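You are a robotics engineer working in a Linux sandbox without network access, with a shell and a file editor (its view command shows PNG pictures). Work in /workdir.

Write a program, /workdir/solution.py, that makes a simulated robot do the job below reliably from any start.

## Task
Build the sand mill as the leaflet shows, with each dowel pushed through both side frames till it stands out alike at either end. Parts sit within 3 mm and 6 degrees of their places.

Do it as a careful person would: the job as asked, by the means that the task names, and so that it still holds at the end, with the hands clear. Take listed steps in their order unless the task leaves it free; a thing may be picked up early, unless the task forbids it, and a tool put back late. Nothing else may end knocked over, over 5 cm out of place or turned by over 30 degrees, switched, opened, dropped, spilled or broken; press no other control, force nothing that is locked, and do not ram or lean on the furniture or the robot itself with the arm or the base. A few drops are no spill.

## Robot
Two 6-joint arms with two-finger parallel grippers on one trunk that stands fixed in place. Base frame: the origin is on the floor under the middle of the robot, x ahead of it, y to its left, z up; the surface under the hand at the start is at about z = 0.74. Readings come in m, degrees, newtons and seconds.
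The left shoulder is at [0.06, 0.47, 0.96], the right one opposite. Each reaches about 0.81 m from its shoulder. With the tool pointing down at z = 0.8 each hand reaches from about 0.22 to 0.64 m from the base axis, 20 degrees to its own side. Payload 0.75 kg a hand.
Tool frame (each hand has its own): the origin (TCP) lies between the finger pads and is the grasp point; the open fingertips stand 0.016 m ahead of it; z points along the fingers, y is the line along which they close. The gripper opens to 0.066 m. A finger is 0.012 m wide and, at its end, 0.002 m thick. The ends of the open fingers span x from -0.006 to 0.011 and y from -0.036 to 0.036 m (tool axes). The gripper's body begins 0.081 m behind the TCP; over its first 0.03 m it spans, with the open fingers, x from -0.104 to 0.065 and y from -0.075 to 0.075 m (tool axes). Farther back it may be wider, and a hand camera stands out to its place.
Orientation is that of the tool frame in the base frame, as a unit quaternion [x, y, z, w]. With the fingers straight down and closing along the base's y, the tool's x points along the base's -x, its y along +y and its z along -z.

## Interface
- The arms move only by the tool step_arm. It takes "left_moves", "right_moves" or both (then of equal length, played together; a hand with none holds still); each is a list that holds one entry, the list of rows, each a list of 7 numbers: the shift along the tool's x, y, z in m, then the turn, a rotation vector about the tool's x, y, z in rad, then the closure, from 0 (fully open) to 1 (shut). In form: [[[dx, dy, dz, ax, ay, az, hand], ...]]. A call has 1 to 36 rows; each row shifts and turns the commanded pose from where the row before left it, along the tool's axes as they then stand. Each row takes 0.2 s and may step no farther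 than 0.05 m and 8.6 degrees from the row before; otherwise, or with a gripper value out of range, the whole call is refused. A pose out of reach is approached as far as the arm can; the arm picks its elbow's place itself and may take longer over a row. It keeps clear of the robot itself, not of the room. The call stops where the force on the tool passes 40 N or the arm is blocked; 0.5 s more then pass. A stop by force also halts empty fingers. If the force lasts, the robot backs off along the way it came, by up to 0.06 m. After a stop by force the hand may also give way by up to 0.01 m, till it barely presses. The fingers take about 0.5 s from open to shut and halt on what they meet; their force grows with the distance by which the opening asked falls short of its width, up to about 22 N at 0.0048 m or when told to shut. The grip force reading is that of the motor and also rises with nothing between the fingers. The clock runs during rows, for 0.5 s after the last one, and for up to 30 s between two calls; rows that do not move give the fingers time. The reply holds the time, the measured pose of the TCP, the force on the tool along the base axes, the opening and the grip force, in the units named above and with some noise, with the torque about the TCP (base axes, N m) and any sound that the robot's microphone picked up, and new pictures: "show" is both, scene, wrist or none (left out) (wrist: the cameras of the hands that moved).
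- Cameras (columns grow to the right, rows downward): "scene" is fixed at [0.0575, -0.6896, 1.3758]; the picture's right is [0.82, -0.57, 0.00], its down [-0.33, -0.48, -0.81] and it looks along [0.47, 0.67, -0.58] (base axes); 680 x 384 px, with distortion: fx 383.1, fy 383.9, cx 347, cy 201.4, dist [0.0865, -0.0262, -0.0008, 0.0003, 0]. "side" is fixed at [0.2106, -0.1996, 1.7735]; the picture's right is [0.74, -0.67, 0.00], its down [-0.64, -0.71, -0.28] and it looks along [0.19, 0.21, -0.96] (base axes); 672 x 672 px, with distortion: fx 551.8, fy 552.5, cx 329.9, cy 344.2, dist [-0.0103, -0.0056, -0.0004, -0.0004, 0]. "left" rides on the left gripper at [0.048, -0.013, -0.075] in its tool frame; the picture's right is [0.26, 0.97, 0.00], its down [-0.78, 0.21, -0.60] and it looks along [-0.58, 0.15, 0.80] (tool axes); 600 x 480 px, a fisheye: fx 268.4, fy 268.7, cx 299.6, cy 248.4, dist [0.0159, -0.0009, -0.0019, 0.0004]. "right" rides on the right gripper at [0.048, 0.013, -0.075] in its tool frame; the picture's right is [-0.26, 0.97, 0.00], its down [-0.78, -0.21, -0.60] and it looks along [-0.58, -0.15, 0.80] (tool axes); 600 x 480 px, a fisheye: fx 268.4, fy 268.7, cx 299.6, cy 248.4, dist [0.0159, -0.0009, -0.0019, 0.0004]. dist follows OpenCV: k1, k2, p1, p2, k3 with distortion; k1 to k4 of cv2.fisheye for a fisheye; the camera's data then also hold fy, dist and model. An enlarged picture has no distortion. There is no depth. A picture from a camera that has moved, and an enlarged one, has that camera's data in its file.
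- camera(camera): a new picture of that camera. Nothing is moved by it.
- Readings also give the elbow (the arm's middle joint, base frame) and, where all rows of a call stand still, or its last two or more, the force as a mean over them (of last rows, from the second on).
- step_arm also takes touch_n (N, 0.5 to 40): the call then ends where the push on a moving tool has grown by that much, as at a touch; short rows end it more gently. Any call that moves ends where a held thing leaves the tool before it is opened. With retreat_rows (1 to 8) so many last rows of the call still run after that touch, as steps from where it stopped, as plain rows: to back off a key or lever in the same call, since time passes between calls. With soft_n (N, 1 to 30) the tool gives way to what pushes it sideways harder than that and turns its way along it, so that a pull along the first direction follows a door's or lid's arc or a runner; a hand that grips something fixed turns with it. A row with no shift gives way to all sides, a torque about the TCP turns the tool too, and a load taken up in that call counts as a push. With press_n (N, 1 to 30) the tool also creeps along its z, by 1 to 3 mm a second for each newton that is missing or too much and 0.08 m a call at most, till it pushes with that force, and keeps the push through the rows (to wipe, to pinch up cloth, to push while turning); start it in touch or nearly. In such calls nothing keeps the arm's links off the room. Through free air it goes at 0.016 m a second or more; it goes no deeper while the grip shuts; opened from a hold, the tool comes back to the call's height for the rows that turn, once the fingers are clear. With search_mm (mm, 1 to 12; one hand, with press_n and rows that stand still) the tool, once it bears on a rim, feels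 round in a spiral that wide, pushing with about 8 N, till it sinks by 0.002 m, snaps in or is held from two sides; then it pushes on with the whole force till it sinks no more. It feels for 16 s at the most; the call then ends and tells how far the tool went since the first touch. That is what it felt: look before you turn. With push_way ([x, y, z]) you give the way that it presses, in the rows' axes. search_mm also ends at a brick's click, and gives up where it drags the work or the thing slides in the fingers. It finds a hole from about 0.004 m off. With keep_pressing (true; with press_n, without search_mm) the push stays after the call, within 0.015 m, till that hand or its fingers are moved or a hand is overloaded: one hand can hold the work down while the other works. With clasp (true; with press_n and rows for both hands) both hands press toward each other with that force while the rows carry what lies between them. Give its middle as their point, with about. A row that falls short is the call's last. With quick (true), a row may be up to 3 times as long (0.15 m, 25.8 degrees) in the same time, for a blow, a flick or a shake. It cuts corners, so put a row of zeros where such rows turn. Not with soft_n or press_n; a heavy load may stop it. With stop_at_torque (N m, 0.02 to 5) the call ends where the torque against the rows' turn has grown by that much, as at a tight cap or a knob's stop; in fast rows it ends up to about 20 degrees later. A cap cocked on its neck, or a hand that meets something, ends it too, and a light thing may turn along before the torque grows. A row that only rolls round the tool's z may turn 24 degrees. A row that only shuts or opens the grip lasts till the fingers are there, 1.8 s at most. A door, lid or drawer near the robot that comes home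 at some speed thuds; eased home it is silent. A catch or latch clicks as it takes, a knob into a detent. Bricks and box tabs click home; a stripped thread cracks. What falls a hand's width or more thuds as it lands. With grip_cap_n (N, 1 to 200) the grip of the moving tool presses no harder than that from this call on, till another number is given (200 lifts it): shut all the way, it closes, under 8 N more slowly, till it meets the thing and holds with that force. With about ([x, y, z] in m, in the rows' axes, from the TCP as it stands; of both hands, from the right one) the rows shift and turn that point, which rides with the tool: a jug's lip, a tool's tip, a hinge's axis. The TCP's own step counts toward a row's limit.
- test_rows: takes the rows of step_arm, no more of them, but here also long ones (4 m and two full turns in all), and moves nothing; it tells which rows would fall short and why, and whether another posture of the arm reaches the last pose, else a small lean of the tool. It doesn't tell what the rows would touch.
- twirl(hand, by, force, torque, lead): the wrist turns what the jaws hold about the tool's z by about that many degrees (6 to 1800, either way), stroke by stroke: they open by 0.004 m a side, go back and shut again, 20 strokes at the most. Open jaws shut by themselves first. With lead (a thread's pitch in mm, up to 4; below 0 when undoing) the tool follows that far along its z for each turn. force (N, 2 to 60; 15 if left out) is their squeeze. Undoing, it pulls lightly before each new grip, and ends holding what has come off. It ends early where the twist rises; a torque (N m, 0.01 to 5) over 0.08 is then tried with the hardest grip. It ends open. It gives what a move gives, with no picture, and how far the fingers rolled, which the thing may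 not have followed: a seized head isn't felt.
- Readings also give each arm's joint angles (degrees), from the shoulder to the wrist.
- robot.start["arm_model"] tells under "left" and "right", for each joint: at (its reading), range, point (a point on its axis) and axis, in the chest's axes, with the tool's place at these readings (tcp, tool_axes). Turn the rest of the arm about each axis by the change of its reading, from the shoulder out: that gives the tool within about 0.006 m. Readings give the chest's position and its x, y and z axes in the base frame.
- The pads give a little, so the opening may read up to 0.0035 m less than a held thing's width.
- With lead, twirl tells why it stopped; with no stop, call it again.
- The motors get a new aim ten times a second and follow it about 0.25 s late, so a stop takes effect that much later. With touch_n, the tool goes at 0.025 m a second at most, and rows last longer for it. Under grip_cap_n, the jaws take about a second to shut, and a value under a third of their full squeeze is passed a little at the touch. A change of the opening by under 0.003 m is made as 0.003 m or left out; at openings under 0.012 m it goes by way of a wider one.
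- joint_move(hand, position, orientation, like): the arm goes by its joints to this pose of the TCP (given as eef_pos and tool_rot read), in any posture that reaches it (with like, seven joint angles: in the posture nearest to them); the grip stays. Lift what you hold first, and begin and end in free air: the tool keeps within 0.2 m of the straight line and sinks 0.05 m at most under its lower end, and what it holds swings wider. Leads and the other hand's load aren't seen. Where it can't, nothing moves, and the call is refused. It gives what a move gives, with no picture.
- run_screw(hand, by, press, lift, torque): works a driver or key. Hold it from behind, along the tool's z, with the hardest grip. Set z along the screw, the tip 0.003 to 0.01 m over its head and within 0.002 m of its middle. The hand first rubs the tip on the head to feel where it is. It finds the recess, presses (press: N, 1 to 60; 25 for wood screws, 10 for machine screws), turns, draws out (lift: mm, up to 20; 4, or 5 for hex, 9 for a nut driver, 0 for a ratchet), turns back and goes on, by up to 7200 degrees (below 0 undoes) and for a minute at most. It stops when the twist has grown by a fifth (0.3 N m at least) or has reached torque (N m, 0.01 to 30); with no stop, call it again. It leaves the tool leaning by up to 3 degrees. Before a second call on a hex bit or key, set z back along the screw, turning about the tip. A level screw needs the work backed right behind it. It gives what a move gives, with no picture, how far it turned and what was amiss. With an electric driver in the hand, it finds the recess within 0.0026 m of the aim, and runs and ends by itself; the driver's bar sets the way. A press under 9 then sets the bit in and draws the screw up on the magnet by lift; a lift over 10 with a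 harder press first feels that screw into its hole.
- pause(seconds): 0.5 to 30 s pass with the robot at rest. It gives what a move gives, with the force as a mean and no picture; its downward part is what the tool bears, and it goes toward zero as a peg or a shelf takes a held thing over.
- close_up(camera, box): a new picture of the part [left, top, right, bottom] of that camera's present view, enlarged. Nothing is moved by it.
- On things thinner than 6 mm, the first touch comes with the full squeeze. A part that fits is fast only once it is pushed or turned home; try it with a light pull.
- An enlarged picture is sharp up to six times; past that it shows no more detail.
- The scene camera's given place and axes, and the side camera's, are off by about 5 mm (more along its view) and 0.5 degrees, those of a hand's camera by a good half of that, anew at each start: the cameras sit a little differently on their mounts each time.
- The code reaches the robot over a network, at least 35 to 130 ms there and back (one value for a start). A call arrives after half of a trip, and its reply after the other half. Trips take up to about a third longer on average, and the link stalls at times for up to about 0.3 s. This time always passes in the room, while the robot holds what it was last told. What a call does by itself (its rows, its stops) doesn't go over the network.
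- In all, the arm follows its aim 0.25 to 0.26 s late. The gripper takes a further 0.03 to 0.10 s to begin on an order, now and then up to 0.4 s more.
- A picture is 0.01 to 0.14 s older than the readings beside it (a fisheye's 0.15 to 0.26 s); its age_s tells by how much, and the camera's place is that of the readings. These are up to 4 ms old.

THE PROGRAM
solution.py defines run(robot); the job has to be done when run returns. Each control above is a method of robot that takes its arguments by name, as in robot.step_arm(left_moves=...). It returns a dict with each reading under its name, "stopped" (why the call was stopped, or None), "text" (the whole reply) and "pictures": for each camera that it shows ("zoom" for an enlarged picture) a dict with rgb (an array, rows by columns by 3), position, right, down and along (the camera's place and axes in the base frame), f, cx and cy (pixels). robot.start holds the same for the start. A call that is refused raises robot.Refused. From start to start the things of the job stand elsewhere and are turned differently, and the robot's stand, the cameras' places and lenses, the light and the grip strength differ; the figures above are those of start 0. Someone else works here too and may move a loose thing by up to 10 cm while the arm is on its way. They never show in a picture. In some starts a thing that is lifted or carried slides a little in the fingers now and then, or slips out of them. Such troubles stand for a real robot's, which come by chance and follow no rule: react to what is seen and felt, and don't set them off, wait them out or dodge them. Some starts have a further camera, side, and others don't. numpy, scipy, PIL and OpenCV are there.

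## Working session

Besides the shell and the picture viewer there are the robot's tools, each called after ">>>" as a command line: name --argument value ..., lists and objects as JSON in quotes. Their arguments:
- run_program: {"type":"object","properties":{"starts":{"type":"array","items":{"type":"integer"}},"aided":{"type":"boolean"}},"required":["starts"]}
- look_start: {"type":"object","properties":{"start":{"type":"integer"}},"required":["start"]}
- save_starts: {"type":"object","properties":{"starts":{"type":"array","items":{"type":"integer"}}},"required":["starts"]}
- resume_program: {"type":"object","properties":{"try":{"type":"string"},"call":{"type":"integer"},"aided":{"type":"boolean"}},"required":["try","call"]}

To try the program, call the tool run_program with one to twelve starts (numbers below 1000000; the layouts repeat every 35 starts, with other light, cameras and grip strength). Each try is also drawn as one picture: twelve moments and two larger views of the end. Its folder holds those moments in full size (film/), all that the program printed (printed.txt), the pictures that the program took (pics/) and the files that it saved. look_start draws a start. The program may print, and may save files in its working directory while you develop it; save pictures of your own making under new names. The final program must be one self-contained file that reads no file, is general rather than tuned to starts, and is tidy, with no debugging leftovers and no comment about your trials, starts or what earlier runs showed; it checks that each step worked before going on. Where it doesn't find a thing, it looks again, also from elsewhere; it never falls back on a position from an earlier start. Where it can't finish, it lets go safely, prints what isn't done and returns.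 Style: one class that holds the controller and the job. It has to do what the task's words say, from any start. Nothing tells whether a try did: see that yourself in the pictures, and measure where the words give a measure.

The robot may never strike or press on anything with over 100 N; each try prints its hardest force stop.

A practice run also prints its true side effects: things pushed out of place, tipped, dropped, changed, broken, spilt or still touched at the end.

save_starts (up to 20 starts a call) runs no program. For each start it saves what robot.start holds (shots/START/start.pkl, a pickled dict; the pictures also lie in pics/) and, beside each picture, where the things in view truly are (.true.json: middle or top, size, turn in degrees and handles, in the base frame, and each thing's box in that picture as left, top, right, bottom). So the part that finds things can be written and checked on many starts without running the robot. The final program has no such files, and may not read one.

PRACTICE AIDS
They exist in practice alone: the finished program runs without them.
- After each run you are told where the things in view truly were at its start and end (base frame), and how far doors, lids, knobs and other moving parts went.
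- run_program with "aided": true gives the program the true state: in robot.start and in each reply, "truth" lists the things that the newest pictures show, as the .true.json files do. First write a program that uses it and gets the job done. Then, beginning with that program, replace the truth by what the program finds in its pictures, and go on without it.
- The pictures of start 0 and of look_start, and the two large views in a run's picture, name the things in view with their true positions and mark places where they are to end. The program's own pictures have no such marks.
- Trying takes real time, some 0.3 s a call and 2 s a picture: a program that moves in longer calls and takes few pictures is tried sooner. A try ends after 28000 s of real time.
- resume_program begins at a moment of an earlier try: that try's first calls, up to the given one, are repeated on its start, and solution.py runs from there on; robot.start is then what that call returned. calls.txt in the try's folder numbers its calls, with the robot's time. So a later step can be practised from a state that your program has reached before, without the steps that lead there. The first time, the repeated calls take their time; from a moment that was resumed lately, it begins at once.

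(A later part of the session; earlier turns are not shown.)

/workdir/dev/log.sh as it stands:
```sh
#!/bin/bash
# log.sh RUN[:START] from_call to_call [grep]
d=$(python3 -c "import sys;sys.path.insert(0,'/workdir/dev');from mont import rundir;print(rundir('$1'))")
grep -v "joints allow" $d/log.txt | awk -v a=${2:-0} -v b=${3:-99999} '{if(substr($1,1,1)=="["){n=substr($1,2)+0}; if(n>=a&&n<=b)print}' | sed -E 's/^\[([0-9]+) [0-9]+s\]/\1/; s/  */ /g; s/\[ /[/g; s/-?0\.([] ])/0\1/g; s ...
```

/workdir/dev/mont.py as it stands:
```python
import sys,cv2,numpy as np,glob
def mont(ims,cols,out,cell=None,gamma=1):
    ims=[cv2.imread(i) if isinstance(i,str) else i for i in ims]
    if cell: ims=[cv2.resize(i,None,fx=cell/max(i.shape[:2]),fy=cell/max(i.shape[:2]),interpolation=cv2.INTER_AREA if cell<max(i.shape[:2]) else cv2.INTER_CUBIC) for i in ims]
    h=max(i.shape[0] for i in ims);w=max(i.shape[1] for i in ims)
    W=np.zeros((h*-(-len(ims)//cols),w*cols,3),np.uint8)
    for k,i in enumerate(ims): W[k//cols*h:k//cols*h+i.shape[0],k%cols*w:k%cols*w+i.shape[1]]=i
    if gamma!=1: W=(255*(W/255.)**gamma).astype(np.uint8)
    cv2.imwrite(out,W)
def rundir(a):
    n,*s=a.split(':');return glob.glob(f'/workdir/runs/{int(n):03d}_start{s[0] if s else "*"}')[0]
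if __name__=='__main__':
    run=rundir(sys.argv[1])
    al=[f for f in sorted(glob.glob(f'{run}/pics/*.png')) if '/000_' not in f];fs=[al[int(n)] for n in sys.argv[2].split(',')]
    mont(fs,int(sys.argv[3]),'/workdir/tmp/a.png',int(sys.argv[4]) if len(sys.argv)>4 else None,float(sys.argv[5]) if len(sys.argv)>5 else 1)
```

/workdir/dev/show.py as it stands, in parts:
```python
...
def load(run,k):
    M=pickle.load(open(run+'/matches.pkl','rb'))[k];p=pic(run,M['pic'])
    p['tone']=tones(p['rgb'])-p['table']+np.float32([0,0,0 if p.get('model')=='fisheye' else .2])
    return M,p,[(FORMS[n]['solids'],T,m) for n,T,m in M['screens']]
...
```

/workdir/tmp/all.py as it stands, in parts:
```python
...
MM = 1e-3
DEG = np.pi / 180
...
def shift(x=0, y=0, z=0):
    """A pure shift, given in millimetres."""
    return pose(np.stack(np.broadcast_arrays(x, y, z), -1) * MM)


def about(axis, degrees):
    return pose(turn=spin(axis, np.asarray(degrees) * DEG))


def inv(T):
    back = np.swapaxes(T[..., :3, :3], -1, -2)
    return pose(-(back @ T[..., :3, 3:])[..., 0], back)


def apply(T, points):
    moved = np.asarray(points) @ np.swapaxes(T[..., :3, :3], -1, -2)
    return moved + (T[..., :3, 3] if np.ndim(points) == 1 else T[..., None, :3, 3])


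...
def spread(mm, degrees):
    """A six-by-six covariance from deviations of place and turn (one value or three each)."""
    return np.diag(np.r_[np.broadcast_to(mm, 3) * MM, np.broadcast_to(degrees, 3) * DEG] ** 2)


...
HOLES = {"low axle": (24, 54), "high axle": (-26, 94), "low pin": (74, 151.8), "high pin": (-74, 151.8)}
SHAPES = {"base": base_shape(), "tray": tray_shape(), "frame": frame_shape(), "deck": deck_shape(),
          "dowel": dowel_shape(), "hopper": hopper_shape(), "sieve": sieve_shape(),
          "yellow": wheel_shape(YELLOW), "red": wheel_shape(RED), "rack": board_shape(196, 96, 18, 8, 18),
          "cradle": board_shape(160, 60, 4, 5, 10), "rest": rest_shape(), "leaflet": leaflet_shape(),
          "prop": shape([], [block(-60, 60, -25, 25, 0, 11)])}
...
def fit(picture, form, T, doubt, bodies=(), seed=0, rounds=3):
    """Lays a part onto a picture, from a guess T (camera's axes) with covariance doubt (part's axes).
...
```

View /workdir/tmp/a.png

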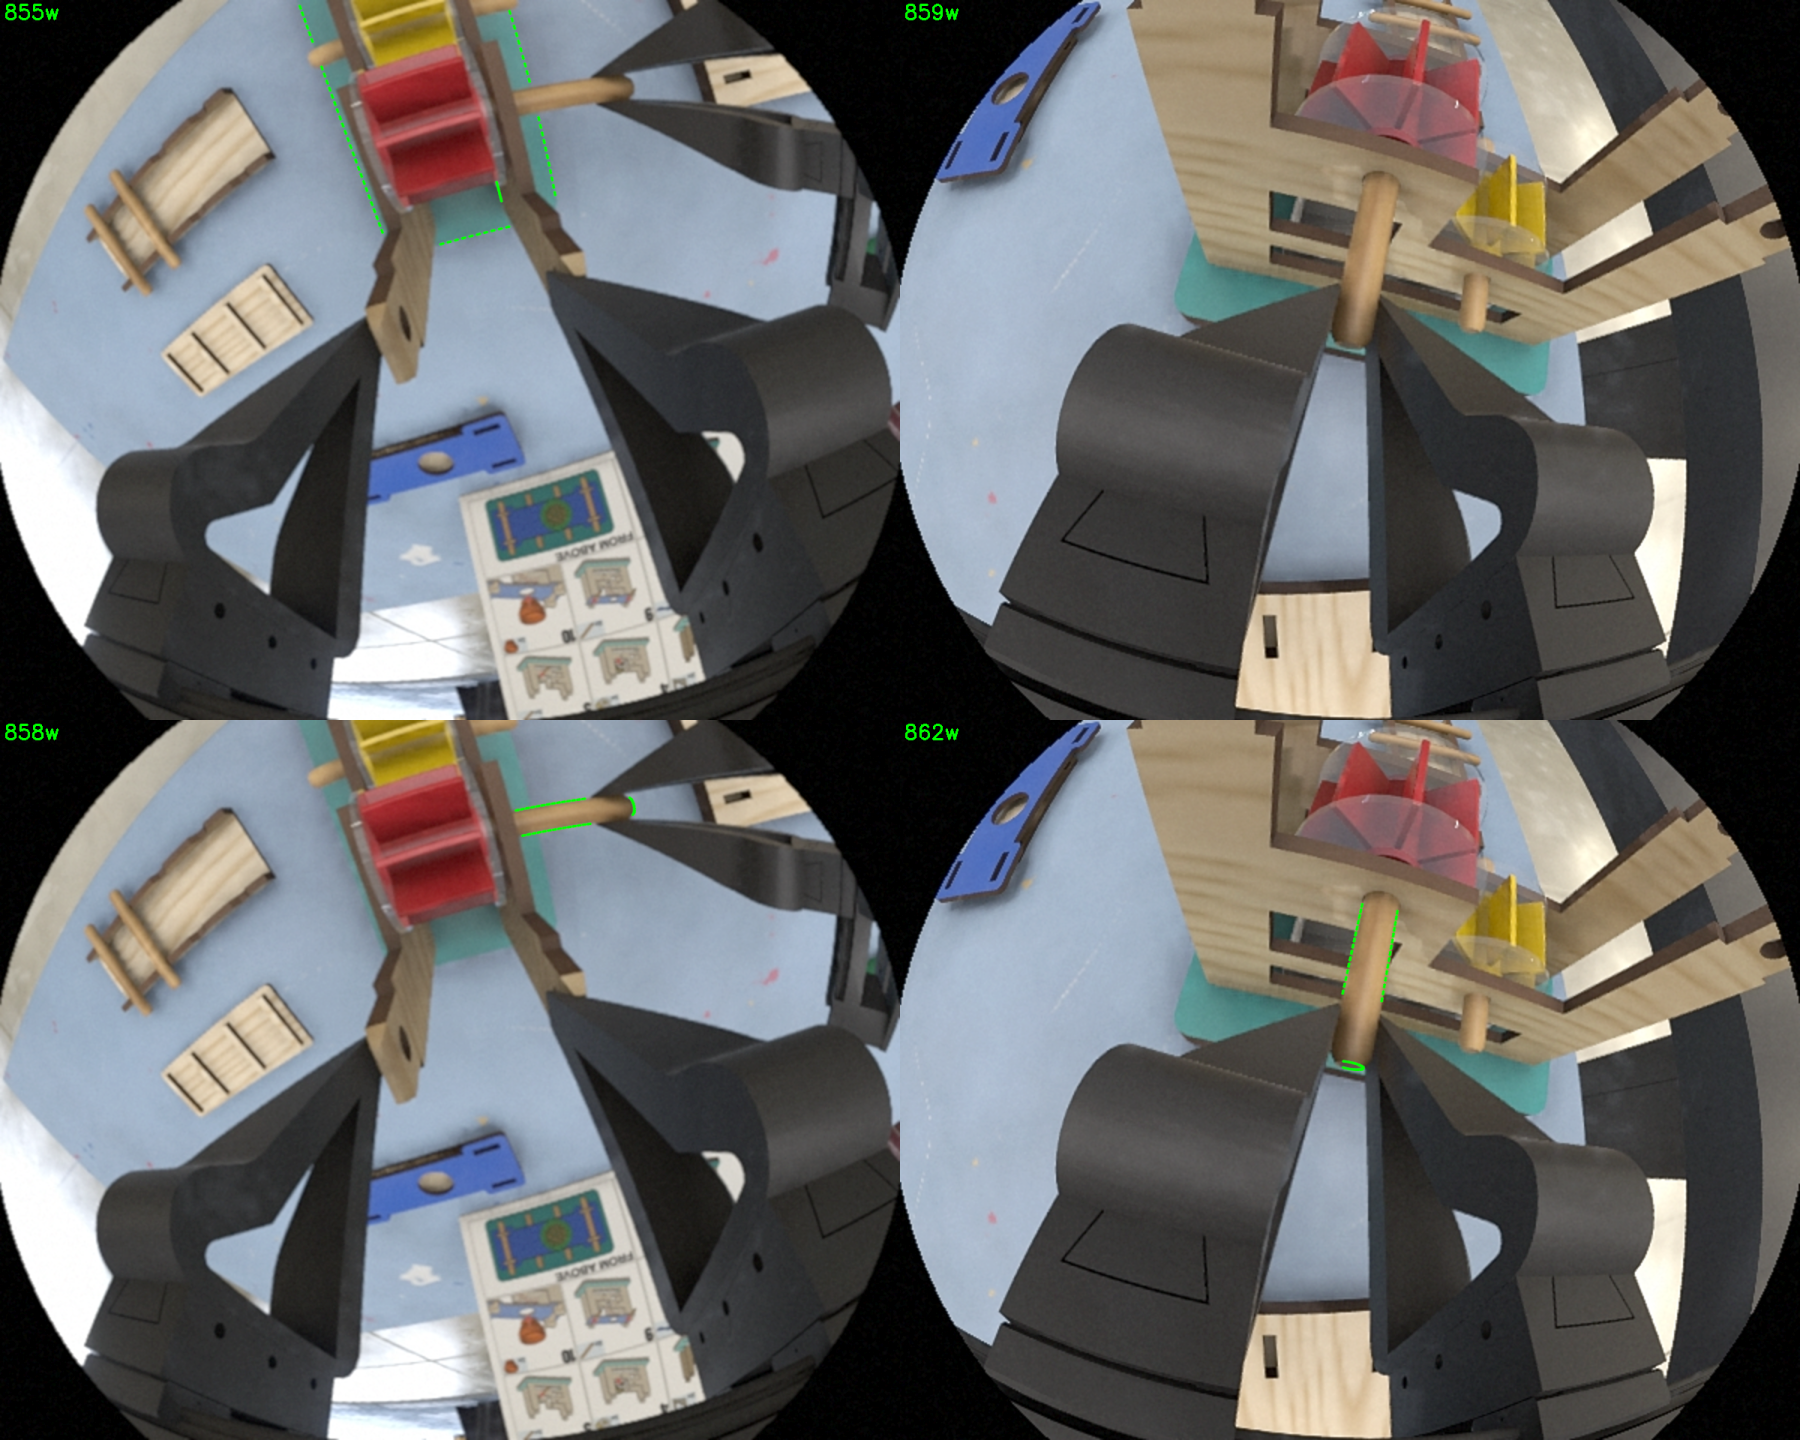

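```bash
cd /workdir; export OMP_NUM_THREADS=1 OPENBLAS_NUM_THREADS=1; cat dev/lib.py | head -60; grep -n "^def " src/c_vision.py src/c_vision2.py src/d_arm.py; sed -n '/^def refit/,/^def [a-z]/p' src/c_vision*.py | head -60
```

```text
import sys,glob,pickle,time
sys.path.insert(0,'/workdir/dev');sys.path.insert(0,'/workdir')
open('/workdir/tmp/all.py','w').write(''.join(open(_f).read() for _f in sorted(glob.glob('/workdir/src/*.py'))))
exec(compile(open('/workdir/tmp/all.py').read(),'/workdir/tmp/all.py','exec'))
np.set_printoptions(precision=4,suppress=True,linewidth=200)
from mont import mont
def cam_T(p): return pose(p['position'],Rotation.from_matrix(np.array([p['right'],p['down'],p['along']]).T).as_matrix())
def mmdeg(T): return np.round(log(T)/np.r_[[MM]*3,[DEG]*3],2)
def draw(pic,items,scale=2,crop=True):
    im=cv2.resize(pic['rgb'][:,:,::-1],None,fx=scale,fy=scale,interpolation=cv2.INTER_CUBIC);al=[]
    for sh,T,hide in items:
        m=marks(pic,sh,T,hide,10000)
        if m is None: continue
        for u,n in zip(m['pixel'],m['normal']):
            c=(u+.5)*scale-.5;t=np.array([-n[1],n[0]])*2
            cv2.line(im,tuple(((c-t)*16).astype(int)),tuple(((c+t)*16).astype(int)),(255,0,255) if scale>2 else (0,255,0),1 if scale>2 else 2,cv2.LINE_AA,4);al.append(c)
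    if crop and al:
        a=np.maximum(np.min(al,0)-30,0).astype(int);b=(np.max(al,0)+30).astype(int);im=im[a[1]:b[1],a[0]:b[0]]
    return im
exec(open('/workdir/dev/truth.py').read())
from tools_layout import things as layout_things
class FakeRobot:
    def __init__(s,start): s.start=start
def set_q(m,q,opening):
    for h in HANDS:
        block=m.block[h];keep=np.exp(-np.abs(q[h]-m.q[h]).sum()/0.8)
        m.cover[block]*=keep;m.cover[:,block]*=keep
        m.loosen(h,(1-keep**2)*spread(.35,.1)+spread(.05,.015));m.local[h]=exp(keep*log(m.local[h]))
        m.local[h+' arm']=forward(q[h]+m.offsets[h]);m.q[h]=q[h];m.opening[h]=opening[h]
def fake(s):
    m=SandMill(FakeRobot(pickle.load(open(f'/workdir/shots/{s}/start.pkl','rb'))));n={}
    for kind,T in true_parts(layout_things(s)):
        n[kind]=n.get(kind,0)+1
        m.add(kind+(f' {n[kind]}' if kind in('frame','dowel','red') else ''),None,T,spread(.5,.5),kind)
    return m
def state(run,tag):
    from mont import rundir
    d=rundir(run);f=sorted(glob.glob(f'{d}/state_{tag}*.pkl'))[0];D=pickle.load(open(f,'rb'))[0]
    m=SandMill.__new__(SandMill);m.__dict__.update(D);m.fitted=dict.fromkeys(D['fitted'])
    st=pickle.load(open('/workdir/shots/0/start.pkl','rb'));m.lens={h:st['pictures'][h] for h in HANDS};return m
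if 'say' not in dir():
    def say(*a): print(*a)
src/c_vision.py:23:def tones(rgb):
src/c_vision.py:29:def likeness(tone, material):
src/c_vision.py:36:def project(picture, points):
src/c_vision.py:55:def rays(picture, pixels):
src/c_vision.py:70:def in_view(picture, points, border=4):
src/c_vision.py:77:def hidden(points, bodies):
src/c_vision.py:98:def refracted(edges, eye, pane):
src/c_vision.py:110:def apparent_edges(form, eye):
src/c_vision.py:131:def marks(picture, form, T, bodies, most=500):
src/c_vision.py:166:def edge_scores(picture, seen, reach):
src/c_vision.py:188:def soften(score, width):
src/c_vision.py:198:def best_step(seen, score, root, dice):
src/c_vision.py:218:def fit(picture, form, T, doubt, bodies=(), seed=0, rounds=3):
src/c_vision.py:258:def refit(picture, form, T, doubt, jolt, bodies):
src/c_vision.py:271:def table_tone(picture, tone, camera):
src/c_vision2.py:5:def lying(materials, *ways):
src/c_vision2.py:35:def support(found):
src/c_vision2.py:40:def look_up(picture, image, points, otherwise):
src/c_vision2.py:47:def suits(picture, materials):
src/c_vision2.py:56:def bare_table(picture, camera):
src/c_vision2.py:64:def within(hull, points, margin=0.0):
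src/c_vision2.py:68:def coarse(picture, test):
src/c_vision2.py:76:def covered(picture, bodies):
src/c_vision2.py:80:def at_height(eyes, ways, height):
src/c_vision2.py:85:def off_table(picture, hull):
src/c_vision2.py:90:def probes(shapes, dice):
src/c_vision2.py:105:def sightings(views, shapes, turn, hull, boxes, dice):
src/d_arm.py:18:def chain(q):
src/d_arm.py:28:def forward(q):
src/d_arm.py:32:def jacobian(q):
src/d_arm.py:40:def backward(T):
src/d_arm.py:54:def strain(q):
src/d_arm.py:61:def aims_for(q, way):
src/d_arm.py:74:def finger_section(depth):
src/d_arm.py:80:def finger_balls():
src/d_arm.py:90:def finger_shape(sign):
src/d_arm.py:96:def palm_shape(sign):
src/d_arm.py:112:def hand_balls(hand, opening):
src/d_arm.py:122:def box_gaps(points, boxes):
src/d_arm.py:138:def boxes_of(shapes):
src/d_arm.py:142:def joined(*boxes):
src/d_arm.py:146:def hand_shapes(hand, tool, opening):
src/d_arm.py:150:def pace(path, speed=1.0):
src/d_arm.py:158:def resample(path, lengths, at):
src/d_arm.py:162:def between(a, b, count):
src/d_arm.py:166:def straight(A, B, count):
src/d_arm.py:173:def pointing(azimuth, tilt, roll):
src/d_arm.py:178:def backing(tool, line):
def refit(picture, form, T, doubt, jolt, bodies):
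    """Like fit; where the result is poor, it looks farther afield and takes what is clearly better."""
    def merit(found):
        return found["share"] + 0.5 * found["weakest"] - min(found["surprise"], 60) / 150

    near = fit(picture, form, T, doubt, bodies)
    if near is None or (near["share"] > 0.6 and near["weakest"] > 0.35 and near["surprise"] < 25):
        return near
    far = max(filter(None, (fit(picture, form, T, doubt + jolt, bodies, seed) for seed in range(3))), key=merit, default=near)
    margin = 0.06 + 1.2 / np.sqrt(min(near["count"], far["count"])) * (near["surprise"] < 25)
    return dict(far, jolted=True) if far["share"] > 0.5 and merit(far) > merit(near) + margin else near


def table_tone(picture, tone, camera):
```

```bash
cd /workdir; cat src/c_vision.py | sed -n '1,270p'
```

```text
# ---------------------------------------------------------------- pictures

# Each material's colour beside the table's, as log(red / green), log(blue / green) and log(brightness);
# then the direction in which its saturation varies, and the deviations along it, across it and in brightness.
COLOURS = np.float32([
    [0.00, 0.00, -0.05, 0, 0.03, 0.03, 0.25],
    [-0.62, -0.13, -0.27, 0, 0.16, 0.04, 0.22],
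    [0.25, -0.38, -0.15, -58, 0.10, 0.04, 0.33],
    [0.29, -0.30, -0.95, -52, 0.16, 0.07, 0.38],
    [-0.18, 0.43, -0.53, -50, 0.12, 0.06, 0.22],
    [0.29, -1.25, -0.35, -86, 0.55, 0.05, 0.32],
    [1.08, -0.07, -0.80, 0, 0.42, 0.06, 0.36],
    [0.66, -0.72, -0.50, -68, 0.45, 0.09, 0.45],
    [-0.62, -0.62, -0.80, 45, 0.36, 0.10, 0.50],
    [0.12, -0.14, -0.05, -50, 0.05, 0.03, 0.30],
    [0.34, -0.49, -0.28, -60, 0.09, 0.04, 0.38],
    [0.30, -0.38, -0.80, -55, 0.15, 0.05, 0.60]])
WHITENING = np.float32(spin(2, -COLOURS[:, 3] * DEG) / COLOURS[:, 4:, None])


def tones(rgb):
    """The three colour measures of each pixel."""
    level = np.log(cv2.GaussianBlur(rgb.astype(np.float32), (0, 0), 0.6) + 10)
    return cv2.transform(level, np.float32([[1, -1, 0], [0, -1, 1], [0.3, 0.5, 0.2]]))


def likeness(tone, material):
    """From 0 to 1: how well these colours suit the material (one for all, or one each)."""
    off = tone - COLOURS[material, :3]
    off = np.einsum("ijk,ik->ij", WHITENING[material], off) if np.ndim(material) else off @ WHITENING[material].T
    return 1 / (1 + np.einsum("...i,...i", off, off) / 8) ** 2


def project(picture, points):
    """Pixels of points that are given in the camera's axes."""
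    x, y, z = np.moveaxis(points, -1, 0)
    k = picture.get("dist")
    if picture.get("model") == "fisheye":
        side = np.maximum(np.hypot(x, y), 1e-9)
        angle = np.arctan2(side, z)
        scale = angle * np.polyval([*k[::-1], 1], angle ** 2) / side
        x, y = x * scale, y * scale
    else:
        x, y = x / np.maximum(z, 1e-3), y / np.maximum(z, 1e-3)
        if k is not None:
            r2 = np.minimum(x * x + y * y, 2)
            scale = np.polyval([k[4], k[1], k[0], 1], r2)
            x, y = (x * scale + 2 * k[2] * x * y + k[3] * (r2 + 2 * x * x),
                    y * scale + 2 * k[3] * x * y + k[2] * (r2 + 2 * y * y))
    return np.stack([x * picture["f"] + picture["cx"], y * picture.get("fy", picture["f"]) + picture["cy"]], -1)


def rays(picture, pixels):
    """Unit directions, in the camera's axes, through these pixels."""
    flat = (np.asarray(pixels, float) - [picture["cx"], picture["cy"]]) / [picture["f"], picture.get("fy", picture["f"])]
    k = picture.get("dist")
    if picture.get("model") == "fisheye":
        angle = seen = np.linalg.norm(flat, axis=-1, keepdims=True)
        for _ in range(3):
            angle = seen / np.polyval([*k[::-1], 1], angle ** 2)
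        return np.concatenate([unit(flat) * np.sin(angle), np.cos(angle)], -1)
    true = flat
    for _ in range(0 if k is None else 4):
        true = flat / np.polyval([k[4], k[1], k[0], 1], (true ** 2).sum(-1, keepdims=True))
    return unit(np.concatenate([true, np.ones_like(true[..., :1])], -1))


def in_view(picture, points, border=4):
    pixels = project(picture, points)
    size = np.array(picture["rgb"].shape[1::-1])
    ahead = points[..., 2] > 0.49 * norm(points)
    return ahead & (pixels >= border).all(-1) & (pixels < size - border).all(-1)


def hidden(points, bodies):
    """Which points (camera's axes) lie behind one of the bodies: (solids, pose, margin)."""
    behind = np.zeros(len(points), bool)
    ways = unit(points)
    for solids, T, margin in bodies:
        eye = -T[:3, 3] @ T[:3, :3]
        for body in solids:
            middle = apply(T, body["middle"])
            along = ways @ middle
            near = np.flatnonzero((middle @ middle - along ** 2 < (body["radius"] + max(margin, 0)) ** 2) & ~behind)
            if not len(near):
                continue
            normals = body["planes"][:, :3]
            rate = points[near] @ T[:3, :3] @ normals.T
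            cross = (margin - body["planes"][:, 3] - normals @ eye) / np.where(rate == 0, 1e-12, rate)
            enter = np.where(rate < 0, cross, 0).max(1)
            leave = np.where(rate >= 0, cross, 1).min(1)
            behind[near] = enter < np.minimum(leave, 1)
    return behind


def refracted(edges, eye, pane):
    """Where a wheel's edges seem to be, for an eye that looks through one of its clear discs."""
    inner, thick, radius = pane
    edges = edges[(np.abs(edges[:, 1]) < inner + thick / 4) | (edges[:, 1] * (eye[1] - edges[:, 1]) > 0)]
    side, sight = np.sign(eye[1]), unit(eye - edges[:, :3])
    cosine, depth = np.maximum(side * sight[:, 1], 1e-6), inner - side * edges[:, 1]
    crossing = edges[:, :3] + sight * (depth / cosine)[:, None]
    through = (norm(crossing[:, ::2]) < radius) & (depth > -thick / 4) & (abs(eye[1]) > inner)
    edges[:, 1] += through * side * thick * (1 - cosine / np.sqrt(1.25 + cosine ** 2))
    return edges


def apparent_edges(form, eye):
    """A part's edge samples for an eye (in the part's axes), with the outlines of its turned faces."""
    if "pane" in form:
        return refracted(form["edges"], eye, form["pane"])
    stand = form["stand"][:3, :3]
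    eye = eye @ stand / MM
    rows = [form["edges"]]
    for r0, z0, r1, z1, material in form["cones"]:
        slope = (r1 - r0) / (z1 - z0)
        cosine = (r0 + slope * (eye[2] - z0)) / max(np.hypot(eye[0], eye[1]), 1e-6)
        for s in (1, -1) if abs(cosine) < 0.98 else ():
            out, across = spin(2, np.arctan2(eye[1], eye[0]) + s * np.arccos(cosine))[:, :2].T
            normal = unit(out - slope * Z)
            front, back = (stand @ (normal - 0.2 * s * across), 6 * r0 * MM, material), (
                stand @ (normal + 0.2 * s * across), 0, material)
            line = straight_edge(stand @ (r0 * out + z0 * Z), stand @ (r1 * out + z1 * Z), front, back, 2)
            line[:, :3] *= MM
            rows.append(line)
    return np.vstack(rows)


def marks(picture, form, T, bodies, most=500):
    """The edge samples that a part at pose T (camera's axes) shows in a picture."""
    eye = -T[:3, 3] @ T[:3, :3]
    edges = apparent_edges(form, eye)
    sight = eye - edges[:, :3]
    faces = edges[:, 6:].reshape(-1, 2, 5)
    across = unit(np.cross(edges[:, 3:6], sight))
    facing = np.einsum("ijk,ik->ij", faces[..., :3], sight) > 0
    inward = unit(np.einsum("ijk,ijk->ij", faces[..., :3], faces[:, ::-1, :3])[..., None] * faces[..., :3]
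                  - faces[:, ::-1, :3])
    reach = np.einsum("ijk,ik->ij", inward, across) * faces[..., 3]
    width = np.abs(reach) * facing * picture["f"] / np.linalg.norm(sight, axis=1)[:, None]
    points = apply(T, edges[:, :3])
    smooth = facing.all(1) & (np.einsum("ij,ij->i", faces[:, 0, :3], faces[:, 1, :3]) > 0.6) & form["turned"]
    keep = np.flatnonzero((width.max(1) > 2) & ~smooth & in_view(picture, points))
    keep = keep[~hidden(points[keep], [(form["solids"], T, -0.3 * MM), *bodies])]
    if len(keep) < 16:
        return None
    keep = keep[np.linspace(0, len(keep) - 1, min(most, len(keep))).astype(int)]
    edges, faces, points, width = edges[keep], faces[keep], points[keep], width[keep]
    index, first = np.arange(len(keep)), width.argmax(1)
    pixel = project(picture, points)
    rate = np.stack([project(picture, points + 1e-5 * axis) - pixel for axis in T[:3, :3].T], -1) / 1e-5
    along = unit(np.einsum("ijk,ik->ij", rate, edges[:, 3:6]))
    normal = np.c_[along[:, 1], -along[:, 0]]
    push = np.einsum("ij,ijk->ik", normal, rate)
    away = -np.sign(np.einsum("ij,ij->i", push, inward[keep, first]))[:, None]
    push, other = push * away, width[index, 1 - first]
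    return {"point": edges[:, :3], "pixel": pixel, "normal": normal * away,
            "rate": np.c_[push, np.cross(edges[:, :3], push)],
            "inner": faces[index, first, 4].astype(int),
            "outer": np.where(other > 3, faces[index, 1 - first, 4], -1).astype(int),
            "weight": np.where((other > 0.5) & (other < 2.5), 0.4, 1.0)}


def edge_scores(picture, seen, reach):
    """Across each edge sample, pixel by pixel: how much it looks like that edge, and the exact offset."""
    normal = seen["normal"]
    steps = np.arange(-reach - 3, reach + 4)[None, :, None]
    line = seen["pixel"][:, None] + steps * normal[:, None]
    tone = sum(cv2.remap(picture["tone"], (line + k * (normal[:, ::-1] * [1, -1])[:, None]).astype(np.float32),
                         None, cv2.INTER_LINEAR, borderMode=cv2.BORDER_REPLICATE) for k in (-1.5, 0, 1.5)) / 3
    level = np.exp(tone @ np.float32([[0.7, -0.3, -0.3], [-0.2, -0.2, 0.8], [1, 1, 1]]))
    change = np.linalg.norm(level[:, 2:] - level[:, :-2], axis=2)
    before, here, after = change[:, 1:-3], change[:, 2:-2], change[:, 3:-1]
    peak = (here >= before) & (here > after)
    offset = np.arange(-reach, reach + 1) + peak * (after - before) / np.maximum(2 * (2 * here - before - after), 1e-6)
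    row, at = np.nonzero(peak & (here > 0.02))
    inner = likeness((tone[row, at + 1] + tone[row, at]) / 2, seen["inner"][row])
    outside = (tone[row, at + 5] + tone[row, at + 6]) / 2
    outer = np.where(seen["outer"][row] >= 0, likeness(outside, seen["outer"][row]), 0.6)
    contrast = (here[row, at] / np.linalg.norm(level[row, at + 3], axis=1)) ** 2
    score = np.zeros(here.shape, np.float32)
    score[row, at] = contrast / (contrast + 0.06 ** 2) * np.minimum(2 * inner, 1) * np.minimum(0.15 + 1.7 * outer, 1)
    return score, offset


def soften(score, width):
    """Lets each peak reach sideways, falling off over about that many pixels."""
    soft = score.copy()
    for k in range(1, min(int(2 * width) + 1, score.shape[1])):
        fall = np.float32(np.exp(-0.5 * (k / width) ** 2))
        np.maximum(soft[:, k:], score[:, :-k] * fall, out=soft[:, k:])
        np.maximum(soft[:, :-k], score[:, k:] * fall, out=soft[:, :-k])
    return soft


def best_step(seen, score, root, dice):
    """The small motion, drawn from the spread root @ root.T, that lays most samples on edges."""
    reach = score.shape[1] // 2
    rate = (seen["rate"] @ root).astype(np.float32)
    rows = np.arange(len(rate)) * score.shape[1]
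    leverage = np.einsum("ij,ji->i", rate, np.linalg.solve(rate.T @ rate + 30 * np.eye(6), rate.T))
    weight = np.minimum(1 + leverage / leverage.mean(), 8)
    mean, scatter = np.zeros(6), 1.3 * np.eye(6)
    for count in (900, 400, 300, 300):
        tries = mean + dice.standard_normal((count, 6)) @ scatter.T
        tries[0] = mean
        width = np.clip(0.2 * np.linalg.norm(rate @ scatter, axis=1).mean(), 1.0, 6.0)
        at = np.clip(np.rint(tries.astype(np.float32) @ rate.T) + reach, 0, 2 * reach).astype(np.int32)
        merit = soften(score, width).ravel()[at + rows] @ (weight / weight.sum()) - 0.002 * (tries ** 2).sum(1)
        elite = tries[np.argsort(-merit)[:16]]
        mean = elite[0]
        scatter = np.linalg.cholesky(0.5 * np.cov(elite.T) + 0.04 * scatter @ scatter.T)
    return root @ mean


def fit(picture, form, T, doubt, bodies=(), seed=0, rounds=3):
    """Lays a part onto a picture, from a guess T (camera's axes) with covariance doubt (part's axes).

    Gives the pose, its squared distance from the guess in deviations, the share of edge samples that were found
    (of all, and of those that fix the worst-found direction), their number and middle, and what they alone say
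    about a small motion from that pose (information matrix and vector).
    Blur may shift all edges outward or inward alike; that shift is fitted too."""
    dice = np.random.default_rng(seed)
    guess, prior = T, np.linalg.inv(doubt)
    root = np.linalg.cholesky(doubt)
    for turn in range(rounds):
        seen = marks(picture, form, T, bodies, 250 if turn < rounds - 1 else 600)
        if seen is None:
            return None
        sway = np.linalg.norm(seen["rate"] @ root, axis=1)
        reach = int(np.clip(3 * np.percentile(sway, 80) + 3, 5, 110))
        score, offset = edge_scores(picture, seen, reach)
        step = best_step(seen, score, root, dice) if reach > 6 else np.zeros(6)
        rate, index, drift, bias = seen["rate"], np.arange(len(score)), log(inv(guess) @ T), 0.0
        for width in (2.5, 1.8, 1.3, 1.0, 0.8, 0.7):
            miss = offset - bias - (rate @ step)[:, None]
            pull = score * np.exp(-0.5 * np.minimum((miss / width) ** 2, 50))
            at = pull.argmax(1)
            weight = pull[index, at] * seen["weight"]
            weight = weight / (0.5 ** 2 * max(1, weight.sum() / 40))
            common = weight / (weight.sum() + 1 / 0.3 ** 2)
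            weighted = (rate - common @ rate).T * weight
            matrix, vector = weighted @ rate, weighted @ offset[index, at]
            step = np.linalg.solve(matrix + prior, vector - prior @ drift)
            bias = common @ (offset[index, at] - rate @ step)
        T = T @ exp(step)
        root = np.linalg.cholesky(np.linalg.inv(prior + matrix * 0.003 * 20 ** turn))
    found = score[index, at] * (np.abs(offset[index, at] - bias - rate @ step) < 1.2)
    drift = log(inv(guess) @ T)
    hoped, got = ((rate.T * w * seen["weight"]) @ rate + np.linalg.inv(spread(0.7, 1.5)) for w in (1, found))
    return {"pose": T, "surprise": drift @ prior @ drift, "share": np.average(found, weights=seen["weight"]),
            "weakest": np.linalg.eigvals(np.linalg.solve(hoped, got)).real.min(), "count": len(found),
            "middle": seen["point"].mean(0), "matrix": matrix, "vector": vector - matrix @ step, "jolted": False}


def refit(picture, form, T, doubt, jolt, bodies):
    """Like fit; where the result is poor, it looks farther afield and takes what is clearly better."""
    def merit(found):
        return found["share"] + 0.5 * found["weakest"] - min(found["surprise"], 60) / 150

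    near = fit(picture, form, T, doubt, bodies)
    if near is None or (near["share"] > 0.6 and near["weakest"] > 0.35 and near["surprise"] < 25):
        return near
    far = max(filter(None, (fit(picture, form, T, doubt + jolt, bodies, seed) for seed in range(3))), key=merit, default=near)
    margin = 0.06 + 1.2 / np.sqrt(min(near["count"], far["count"])) * (near["surprise"] < 25)
    return dict(far, jolted=True) if far["share"] > 0.5 and merit(far) > merit(near) + margin else near
```

```bash
cd /workdir; export OMP_NUM_THREADS=1 OPENBLAS_NUM_THREADS=1; cat > dev/wheelat.py <<'E'
"""wheelat.py RUN:START m0 m1 wheel hole: fit the wheel afresh in logged pictures, relative to the frames seen in the same picture"""
import sys
exec(open('/workdir/dev/show.py').read().split("if __name__")[0])
run=rundir(sys.argv[1]);A=pickle.load(open(run+'/matches.pkl','rb'));w=sys.argv[4];x,z=HOLES[sys.argv[5]+' axle']
pics={}
for k in range(int(sys.argv[2]),int(sys.argv[3])): pics.setdefault(A[k]['pic'],{})[A[k]['name']]=k
for n,ms in pics.items():
    if not all(f in ms and A[ms[f]]['out'] for f in('frame 1','frame 2')): continue
    M,p,scr=load(run,ms['frame 1']);F=[A[ms[f]]['pose'] for f in('frame 1','frame 2')]
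    H=[f@shift(x,0,z) for f in F];G=H[0].copy();G[:3,3]=(H[0][:3,3]+H[1][:3,3])/2
    scr=[s for s in scr if s[0] is not SHAPES[w]['solids']]+[(SHAPES['frame']['solids'],F[0],.3*MM)]
    best=None
    for a in(0,15,30):
        f=fit(p,SHAPES[w],G@about(1,a),spread((2,2,4),(3,9,3)),scr)
        if f and(best is None or f['share']>best['share']): best=f
    d=[A[k] for nm,k in ms.items() if nm.startswith('dowel') and A[k]['out']]
    s=''
    if d:
        D=inv(G)@d[0]['pose'];s='dowel ends %s %s'%tuple(np.round(apply(D,e*Y)/MM,1) for e in(-.048,.048))
    if best:
        W=inv(G)@best['pose'];print(n,p['hand'][0],'wheel',np.round(W[:3,3]/MM,1),'axis',np.round(W[[0,2],1]/DEG,1),'sh %.2f'%best['share'],s)
E
python3 dev/wheelat.py 039:44 820 880 red high
```

```text
333 r wheel [-5.5  5.  -1.1] axis [-0.7 -3.8] sh 0.60 
334 r wheel [-0.   3.4 -5.6] axis [ 0.1 -3.9] sh 0.75 
335 r wheel [-0.4  1.9 -1.6] axis [ 0.3 -0.3] sh 0.81 dowel ends [ -1.3 -76.1  -0.6] [  0.1  18.8 -14.9]
336 l wheel [-0.2  1.8 -1.1] axis [ 0.7 -1.3] sh 0.65 dowel ends [ -1.3 -75.6  -1.4] [ 0.3 20.3 -6.1]
337 r wheel [-0.4  2.  -0.9] axis [ 0.1 -1.5] sh 0.76 dowel ends [ -0.7 -75.8   0.2] [-0.  20.  -6.4]
338 l wheel [-0.2  2.6 -1.3] axis [-0.  -1.7] sh 0.62 dowel ends [ -0.6 -75.6  -0.2] [ 0.  20.4 -3.6]
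339 r wheel [ 0.2  2.8 -0.5] axis [-1.  -3.4] sh 0.76 dowel ends [  0.6 -76.   -0.1] [ 0.4 20.  -3.5]
340 l wheel [ 0.3  2.1 -0.6] axis [-0.5 -1.6] sh 0.64 dowel ends [  0.8 -75.7   0.1] [ 0.4 20.3 -0.8]
341 r wheel [ 0.   2.1 -0.3] axis [-0.9  1. ] sh 0.73 dowel ends [  0.5 -76.   -0.6] [ 0.2 20.  -1.5]
342 l wheel [ 0.2  2.  -0.4] axis [-0.3 -1.3] sh 0.66 dowel ends [  0.5 -75.9  -0.7] [-0.  20.1 -1.3]
343 r wheel [-0.5  1.9 -0.1] axis [-0.4  0.5] sh 0.76 dowel ends [ -0.3 -75.8  -1.4] [-0.5 20.2 -1.5]
344 l wheel [-0.3  1.8 -0. ] axis [ 0.  -1.1] sh 0.64 dowel ends [ -0.3 -75.7  -1.7] [-0.4 20.3 -0.5]
345 r wheel [-0.4  1.9 -0.2] axis [-0.5  0.2] sh 0.76 dowel ends [ -0.1 -76.   -1.3] [-0.3 20.  -1. ]
346 l wheel [-0.3  2.  -0.2] axis [-0.2 -1.2] sh 0.64 dowel ends [ -0.1 -75.7  -1.3] [-0.3 20.3 -0.3]
```

```bash
cd /workdir; f(){ W=105 dev/log.sh $1 $2 $3 "FED|ENTERED|HOLDER" | sed 's/lean//; s/base.*//; s/[()]//g'; }; echo 45; f 039:45 790 1200; echo 40; f 039:40 600 900
```

```text
45
821 HOLDER gap 4.50 tool [0.2 -1.2 16.6 1.2 -0.8 0 ]  [0.1, -0.3]
844 ENTERED 0.29, 71.51
851 FED [0 -65.4 -0.5 0.1 -0.1 0.1] [-1.3 -1.7 -0.5]  0.1 [0.1, -0.1] 
858 FED [0.3 -55.7 -0.5 0 0.5 0.6] [-1.1 -2. -0.5]  -0.0 [-0.0, -0.2] 
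864 FED [0.4 -46. -0.1 -0.5 0.4 1.8] [-1.7 -2.2 -0.4]  0.2 [0.2, 0.3] 
870 FED [-0.4 -38.6 0 -0.8 0.6 1.3] [-1.7 -2.9 -0.1]  0.4 [0.4, 1.2] 
876 FED [1.1 -34.3 -0.3 -1.7 0.5 4. ] [-1.6 -3.2 -0.7]  1.5 [1.5, 3.0] 
883 FED [1.9 -33. 0 -4.5 -0.4 5.6] [-2.4 -1.8 -1.5]  3.1 [3.1, 3.1] 
893 FED [0.2 -32.5 0.1 -3.1 -0.4 6.5] [-2.6 -0.7 -1.3]  4.1 [4.1, 3.5] 
903 FED [1.6 -32.4 -0.1 -2.5 -0.1 8.4] [-3.9 -1. -0.8]  3.9 [3.9, 3.3] 
913 FED [0.2 -35.2 0.1 -1.9 0.1 5.6] [-4.3 2.1 -0.3]  1.5 [1.5, 3.5] 
923 FED [0 -36. 0.2 -3.1 0.2 3. ] [-2.4 2.9 -1.4]  0.8 [0.8, 3.4] 
933 FED [1. -34. -0.1 -2.5 0.5 5.1] [-2. 0.2 -1.4]  2.7 [2.7, 3.3] 
943 FED [0.8 -32.6 0.2 -2.9 -0.2 4.9] [-1.7 -1. -1.2]  4.1 [4.1, 3.2] 
953 FED [0.3 -34.3 0.2 -2.3 -0.3 4.2] [-2.1 2.1 -1.2]  2.1 [2.1, 3.1] 
999 FED [-0.4 -32.9 -1. 2.1 75. -2.2] None  0.4 [0.4, 0.4] 
1005 FED [-0.5 -32.8 -0.4 2.6 75.4 -2.6] None  0.8 [0.8, 0.9] 
1011 FED [-0.5 -32.7 -0.5 3.3 75.4 -2.8] None  1.9 [1.9, 1.8] 
1017 FED [-0.3 -32.6 -0.6 3.1 75.4 -3. ] None  2.3 [2.3, 2.2] 
1023 FED [-0.2 -31.5 -0.4 3.6 75.2 -2.1] None  3.0 [3.0, 2.9] 
1029 FED [0 -31.1 -0.1 2.2 75.1 -1.5] None  2.8 [2.8, 2.9] 
1035 FED [0.1 -30.7 0.2 1.8 75.1 -1.8] None  2.3 [2.3, 2.8] 
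1041 FED [0.1 -30.5 0.2 2.4 74.9 -2.1] None  1.8 [1.8, 3.0] 
1102 FED [0.1 -29.7 -2.1 -0.3 74.6 -2.2] None  0.2 [0.2, 1.2] 
1108 FED [-0.3 -29.4 0.9 1.1 74.6 -0.6] None  -0.2 [-0.2, 0.5] 
1114 FED [-0.5 -29.3 0.9 1.2 74.6 0.1] None  -0.3 [-0.3, 0.4] 
1120 FED [0.3 -25.1 0.5 0.4 74.9 -1.3] None  -0.5 [-0.5, -0.1] 
1125 FED [0.2 -17.8 -0.1 0 74.7 -0.2] None  -0.5 [-0.5, -0.2] 
1129 FED [-0.1 -12.6 -0.6 -0.1 74.8 -0.9] None  -0.5 [-0.5, -0.2] 
40
600 FED [0.1 -46. -0.4 1.1 0.1 -1.1] [1.5 -2.1 0.9]  0.1 [-0.3, -0.1] 
607 FED [0 -43.5 0.8 -0.1 -0.3 -1.1] [1.2 -2.2 1.1]  -0.1 [-0.2, 0.1] 
614 FED [0.4 -37.2 -0.3 1.4 0.1 0.4] [0.5 -2.1 0.9]  -0.1 [-0.1, 0.1] 
622 FED [0.3 -30.2 0.9 0.9 -0.3 -1.2] [0.9 -2.5 1.2]  -0.1 [-0.5, 0.1] 
628 FED [0.2 -29.1 -0.5 3.8 -0.1 -2.6] [1.9 -2.3 1.6]  1.0 [-2.0, -1.0] 
638 FED [0.3 -28.2 -0.1 3.7 -0.1 -2. ] [1.8 -1.4 0.7]  2.8 [-3.1, -2.8] 
648 FED [0.2 -27. -0.3 3.5 -0.1 -0.6] [0.7 -0.3 0.8]  3.7 [-2.9, -3.7] 
663 FED [0.1 -25.7 0.4 -1.4 0 3. ] None  1.0 [-0.8, -1.0] 
669 FED [0.2 -25.6 -1. -0.4 0 2.9] None  0.0 [0.1, -0.0] 
675 FED [0.3 -24.8 -0.6 -0.9 0 1.6] None  0.3 [0.0, -0.3] 
681 FED [0.3 -24.6 -0.8 -0.9 0.1 1.4] None  0.1 [0.1, -0.1] 
687 FED [0.4 -25.1 0.1 -1.2 -0.5 1.2] None  0.5 [-0.2, -0.5] 
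693 FED [-0.1 -24.6 -1.4 -0.7 0.1 1.3] None  0.1 [0.4, -0.1] 
699 FED [0.4 -24.9 0.4 0.5 -0.4 1.2] None  -0.0 [0.7, 0.0] 
756 FED [0 -24.9 -1.2 -4.3 -1.9 -1.2] None  2.3 [-3.1, -2.3] 
762 FED [0.1 -25.2 -0.9 -2.9 -1.5 -2. ] None  1.9 [-2.7, -1.9] 
768 FED [0 -24.8 -0.3 -1.4 -1.5 -0.9] None  1.4 [-2.3, -1.4] 
774 FED [0.1 -24.1 -0.7 -1.7 -1.7 -0.9] None  0.6 [-1.7, -0.6] 
780 FED [0.2 -23.8 -0.6 -0.1 -1.8 -1.2] None  0.2 [-1.2, -0.2] 
837 FED [-0.8 -25.4 -10.1 -14. 37.6 -4.1] None  1.0 [-2.1, -1.0] 
843 FED [-0.7 -26.8 -11.8 -20.4 36.7 -1.1] None  0.2 [-2.2, -0.2] 
849 FED [-0.3 -27. -10.7 -18.9 36.6 0.1] None  -1.2 [-1.7, 1.2] 
855 FED [-0.6 -26.6 -11.2 -19. 36.7 0 ] None  -0.4 [-1.9, 0.4] 
861 FED [-0.6 -27.2 -12.9 -19.7 37.4 -0.8] None  -1.7 [-0.5, 1.7] 
867 FED [-0.7 -28.3 -13.2 -18.3 36.8 0.6] None  -1.5 [-1.3, 1.5] 
873 FED [-0.9 -27.2 -13. -17.7 36.7 1.7] None  -0.5 [-1.3, 0.5] 
879 FED [-0.6 -26.9 -9.9 -14.1 37.3 3.5] None  -1.3 [-0.8, 1.3] 
```

```bash
cd /workdir; W=140 dev/log.sh 039:36 528 597 | grep -v "feed r" | grep -vE "base" | cut -c1-120
```

```text
528 check_hold right
529 m497 p192 r dowel 3 0.93/0.85 n98 s7 [-0.2 0.1 -3.2 -4. 0 0.4]
532 check_hold left
533 m498 p193 l red 0.77/0.63 n93 s0 [0.4 0.1 -0.2 0.2 -0.2 0.2]
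534 m500 p194 l frame 1 0.79/0.62 n161 s2 [0 0.3 0 0.2 0 0 ]
534 m501 p194 l frame 2 0.91/0.84 n210 s1 [0 0 0.1 0 -0.1 -0.1]
534 line_up left 62 ['frame 1', 'frame 2']
536 m502 p195 r frame 1 0.74/0.58 n85 s1 [0.5 0.1 -0.4 0 -0.1 -0.1]
536 m503 p195 r frame 2 0.84/0.77 n327 s1 [-0.2 0.2 0 0.1 0 0 ]
536 m504 p195 r red: None
537 m505 p196 l frame 1 0.65/0.44 n151 s4 [0.2 -0.7 -0.1 -0.2 0 0.1]
537 m506 p196 l frame 2 0.90/0.83 n158 s1 [0 0.1 0 0 0 0 ]
537 m507 p196 l red 0.77/0.64 n93 s0 [-0.1 -0.1 0.1 0 0 -0.1]
537 lined up 0.53 ((0.29), (63.30))
538 advance 23.3 -> 23.4 aside 0.6 [0.8, -0.3, 1.7]
539 advance 17.0 -> 17.3 aside 0.4 [0.4, -0.8, 0.9]
540 advance 14.3 -> 13.7 aside 0.5 [-0.1, 0.5, 0.5]
541 advance 10.7 -> 10.5 aside 0.8 [-0.1, -0.4, 1.5]
542 advance 7.5 -> 7.4 aside 0.4 [-0.2, -0.6, 0.8]
543 advance 0.0 -> 0.5 aside 0.2 [-0.1, -0.1, 1.4]
545 m508 p197 r frame 1 0.69/0.43 n81 s0 [0.3 0.1 0.1 0.1 0 0 ]
545 m509 p197 r frame 2 0.86/0.75 n361 s1 [0.1 0.1 0 0.1 0 0 ]
545 m510 p197 r red 0.64/0.54 n119 s0 [-0.2 -0.1 -0.2 -0.1 -0.3 0.2]
546 m511 p198 rz frame 1 0.60/0.39 n50 s13 [0.1 -0.7 -0.3 -0.1 0 0.1]
546 m512 p198 rz frame 2 0.95/0.90 n111 s5 [0.1 -0.5 0 0 0 0.1]
546 m513 p198 rz red 0.61/0.47 n132 s6 [0.1 0.1 -0.5 0.3 0.1 0.2]
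547 m514 p199 l frame 1 WIDE 0.73/0.57 n144 s10 [-2.4 4.7 0 2.8 0.8 -2.3]
547 m515 p199 l frame 2 0.80/0.67 n167 s1 [-0.1 -0.3 0.1 0 0 -0.1]
547 m516 p199 l red 0.79/0.64 n92 s1 [0.1 0 0.1 0 0.2 -0.1]
548 m517 p200 lz frame 1 0.64/0.32 n58 s9 [-0.4 -0.2 0 0.1 0.5 -0.5]
548 m518 p200 lz frame 2 0.55/0.11 n35 s4 [-0.1 -0.4 0.1 0 0 0 ]
548 m519 p200 lz red 0.79/0.64 n92 s8 [0.6 0.3 -0.2 0 -0.1 0.1]
549 advance 12.4 -> 12.2 aside 1.4 [-0.6, -0.2, 1.2]
550 advance 0.0 -> 0.4 aside 0.9 [0.4, -0.3, 0.8]
551 m520 p201 l frame 1 WIDE 0.73/0.53 n127 s3 [-1.6 0.5 -2.2 0.9 1.8 -1.6]
551 m521 p201 l frame 2 0.72/0.57 n169 s1 [0.1 0.3 0.1 0 0.1 0 ]
551 m522 p201 l red 0.76/0.65 n92 s0 [-0.1 -0.1 -0.2 -0.1 0.2 -0.1]
553 backed 2.5 [0.5 -0.9 1.1]
554 m523 p202 l frame 1 0.74/0.56 n125 s2 [-1.6 0 -0.4 0.1 1. -0.1]
554 m524 p202 l frame 2 0.74/0.55 n176 s2 [0.3 -0.2 0.1 0 0 0 ]
554 m525 p202 l red 0.75/0.62 n92 s0 [0.1 0 -0.1 0 0 0.1]
555 backed 2.5 [0.3 -0.9 1.1]
555 HOLDER gap 5.35 tool [1. -1.4 17.6 1.4 0.7 1.2] lean [(-4.2), (0.2)]
555 limit_grip right 4
556 -> right tcp [378.18 -93.8 853.23] open 9.2 F [-0.3, 0.2, -0.4] grip 5.3
556 line_up right 81 ['frame 1', 'frame 2']
558 m526 p203 l frame 1 0.64/0.44 n124 s4 [-0.6 0.1 -0.3 -0.2 0.5 0.2]
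558 m527 p203 l frame 2 0.76/0.57 n174 s2 [0 0.3 0 0 0 0 ]
558 m528 p203 l dowel 3 0.93/0.91 n45 s1 [0.5 -0.5 0.2 -0.1 0 0 ]
559 m529 p204 lz frame 1: None
559 m530 p204 lz frame 2 0.51/0.25 n34 s1 [0 -0.1 0.1 0.1 -0.1 0 ]
559 m531 p204 lz dowel 3: None
560 m532 p205 r frame 1 0.41/0.30 n73 s10 [-0.2 -0.1 -1.5 -0.1 -0.7 0.1]
560 m533 p205 r frame 2 0.81/0.58 n362 s3 [0.3 -0.1 0 0.1 0.1 -0.1]
560 m534 p205 r dowel 3 0.89/0.82 n98 s0 [0 0.2 0.1 0 0 0 ]
561 m535 p206 rz frame 1: False WIDE 0.66/0.49 n55 s33 [6.7 -5.8 4.4 -4.1 -3.9 3.8]
561 m536 p206 rz frame 2 0.92/0.84 n115 s7 [0.1 -0.6 -0.1 -0.1 0.1 0 ]
561 m537 p206 rz dowel 3 0.94/0.92 n52 s2 [0.2 -0.1 -0.1 -0.2 0 -0.1]
561 lined up 1.42 ((1.49), (81.15))
562 advance 7.7 -> 7.8 aside 1.6 [0.9, -0.2, -0.3]
563 advance 7.8 -> 8.2 aside 0.9 [0.0, -0.6, -0.4]
564 advance 5.2 -> 5.4 aside 1.4 [-2.5, -2.9, 0.9]
565 advance 7.5 -> 7.9 aside 1.4 [1.7, 1.8, 0.1]
566 advance 7.9 -> 8.0 aside 0.3 [0.2, 0.1, -0.4]
567 advance 5.0 -> 4.6 aside 1.3 [-1.7, -1.7, 0.9]
568 advance 7.5 -> 7.3 aside 0.6 [3.0, 1.4, 0.4]
569 advance 4.3 -> 4.6 aside 1.1 [-0.8, -1.6, 0.3]
570 advance 7.5 -> 6.7 aside 1.2 [3.3, 1.3, -0.8]
571 advance 7.5 -> 7.4 aside 0.5 [2.0, 1.9, 0.6]
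572 advance 4.4 -> 4.3 aside 1.9 [-2.7, -2.0, 0.2]
573 advance -0.7 -> 1.7 aside 2.1 [-2.0, -3.8, 0.1]
574 advance 0.0 -> 1.6 aside 0.9 [-0.3, -1.8, 0.3]
575 advance -2.0 -> 1.4 aside 1.6 [-0.4, -2.3, -0.2]
576 advance -4.0 -> 0.8 aside 4.1 [-1.2, -3.8, 1.0]
577 m538 p207 l frame 1 0.68/0.50 n123 s1 [-0.3 0.6 0 0.1 0.1 -0.1]
577 m539 p207 l frame 2 0.75/0.60 n175 s2 [0.3 -0.2 0.1 -0.6 0 0.2]
577 m540 p207 l dowel 3 0.90/0.86 n46 s5 [-1.4 0 2.2 2.8 0 1.6]
578 m541 p208 r frame 1: False WIDE 0.70/0.43 n80 s31 [6.8 -5. 4.7 -3.5 -4. 3.7]
578 m542 p208 r frame 2 0.84/0.73 n380 s0 [-0.1 -0.2 0.2 0 0.1 0 ]
578 m543 p208 r dowel 3 0.86/0.83 n92 s1 [-0.4 -0.2 -1. -1.1 0 0.5]
578 ENTERED ((2.52), (72.37))
581 backed 3.12 [-0.3 0.5 1.4]
585 m545 p209 l frame 1 WIDE 0.63/0.51 n128 s22 [4.1 -4.8 3.6 -4.7 -2.6 4. ]
585 m546 p209 l frame 2 0.76/0.56 n170 s2 [-0.3 0.1 -0.1 -0.8 0 0.1]
585 m547 p209 l dowel 3 0.84/0.43 n44 s1 [0.3 -0.3 -0.3 -0.9 0 -0.5]
586 m549 p210 r frame 1 0.71/0.40 n72 s13 [2.7 -0.7 1. -0.3 -1.3 0.1]
586 m550 p210 r frame 2 0.86/0.78 n379 s1 [-0.1 0 -0.2 0 0.1 0 ]
586 m551 p210 r dowel 3 0.87/0.83 n91 s0 [-0.1 0 -0.1 -0.1 0 0.1]
588 creep right [-1.12 0.65 -1.23]
591 backed 4.51 [1.5 -5.4 0.8]
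595 m553 p211 l frame 1 0.52/0.38 n128 s2 [0.6 0 0.3 1.3 0 -0.1]
595 m554 p211 l frame 2 0.78/0.60 n175 s4 [-0.1 -0.1 -0.3 1.6 0 0.1]
595 m555 p211 l dowel 3 0.91/0.88 n41 s1 [0.5 -0.3 -0.4 -1. 0 -0.5]
596 m557 p212 r frame 1 0.71/0.36 n83 s3 [0.3 -0.1 -0.5 -0.1 -0.1 0 ]
596 m558 p212 r frame 2 0.79/0.59 n383 s4 [0 0 0.5 -0.1 0 0.1]
596 m559 p212 r dowel 3 0.87/0.83 n90 s1 [-0.2 -0.2 -0.3 -0.2 0 0.2]
```

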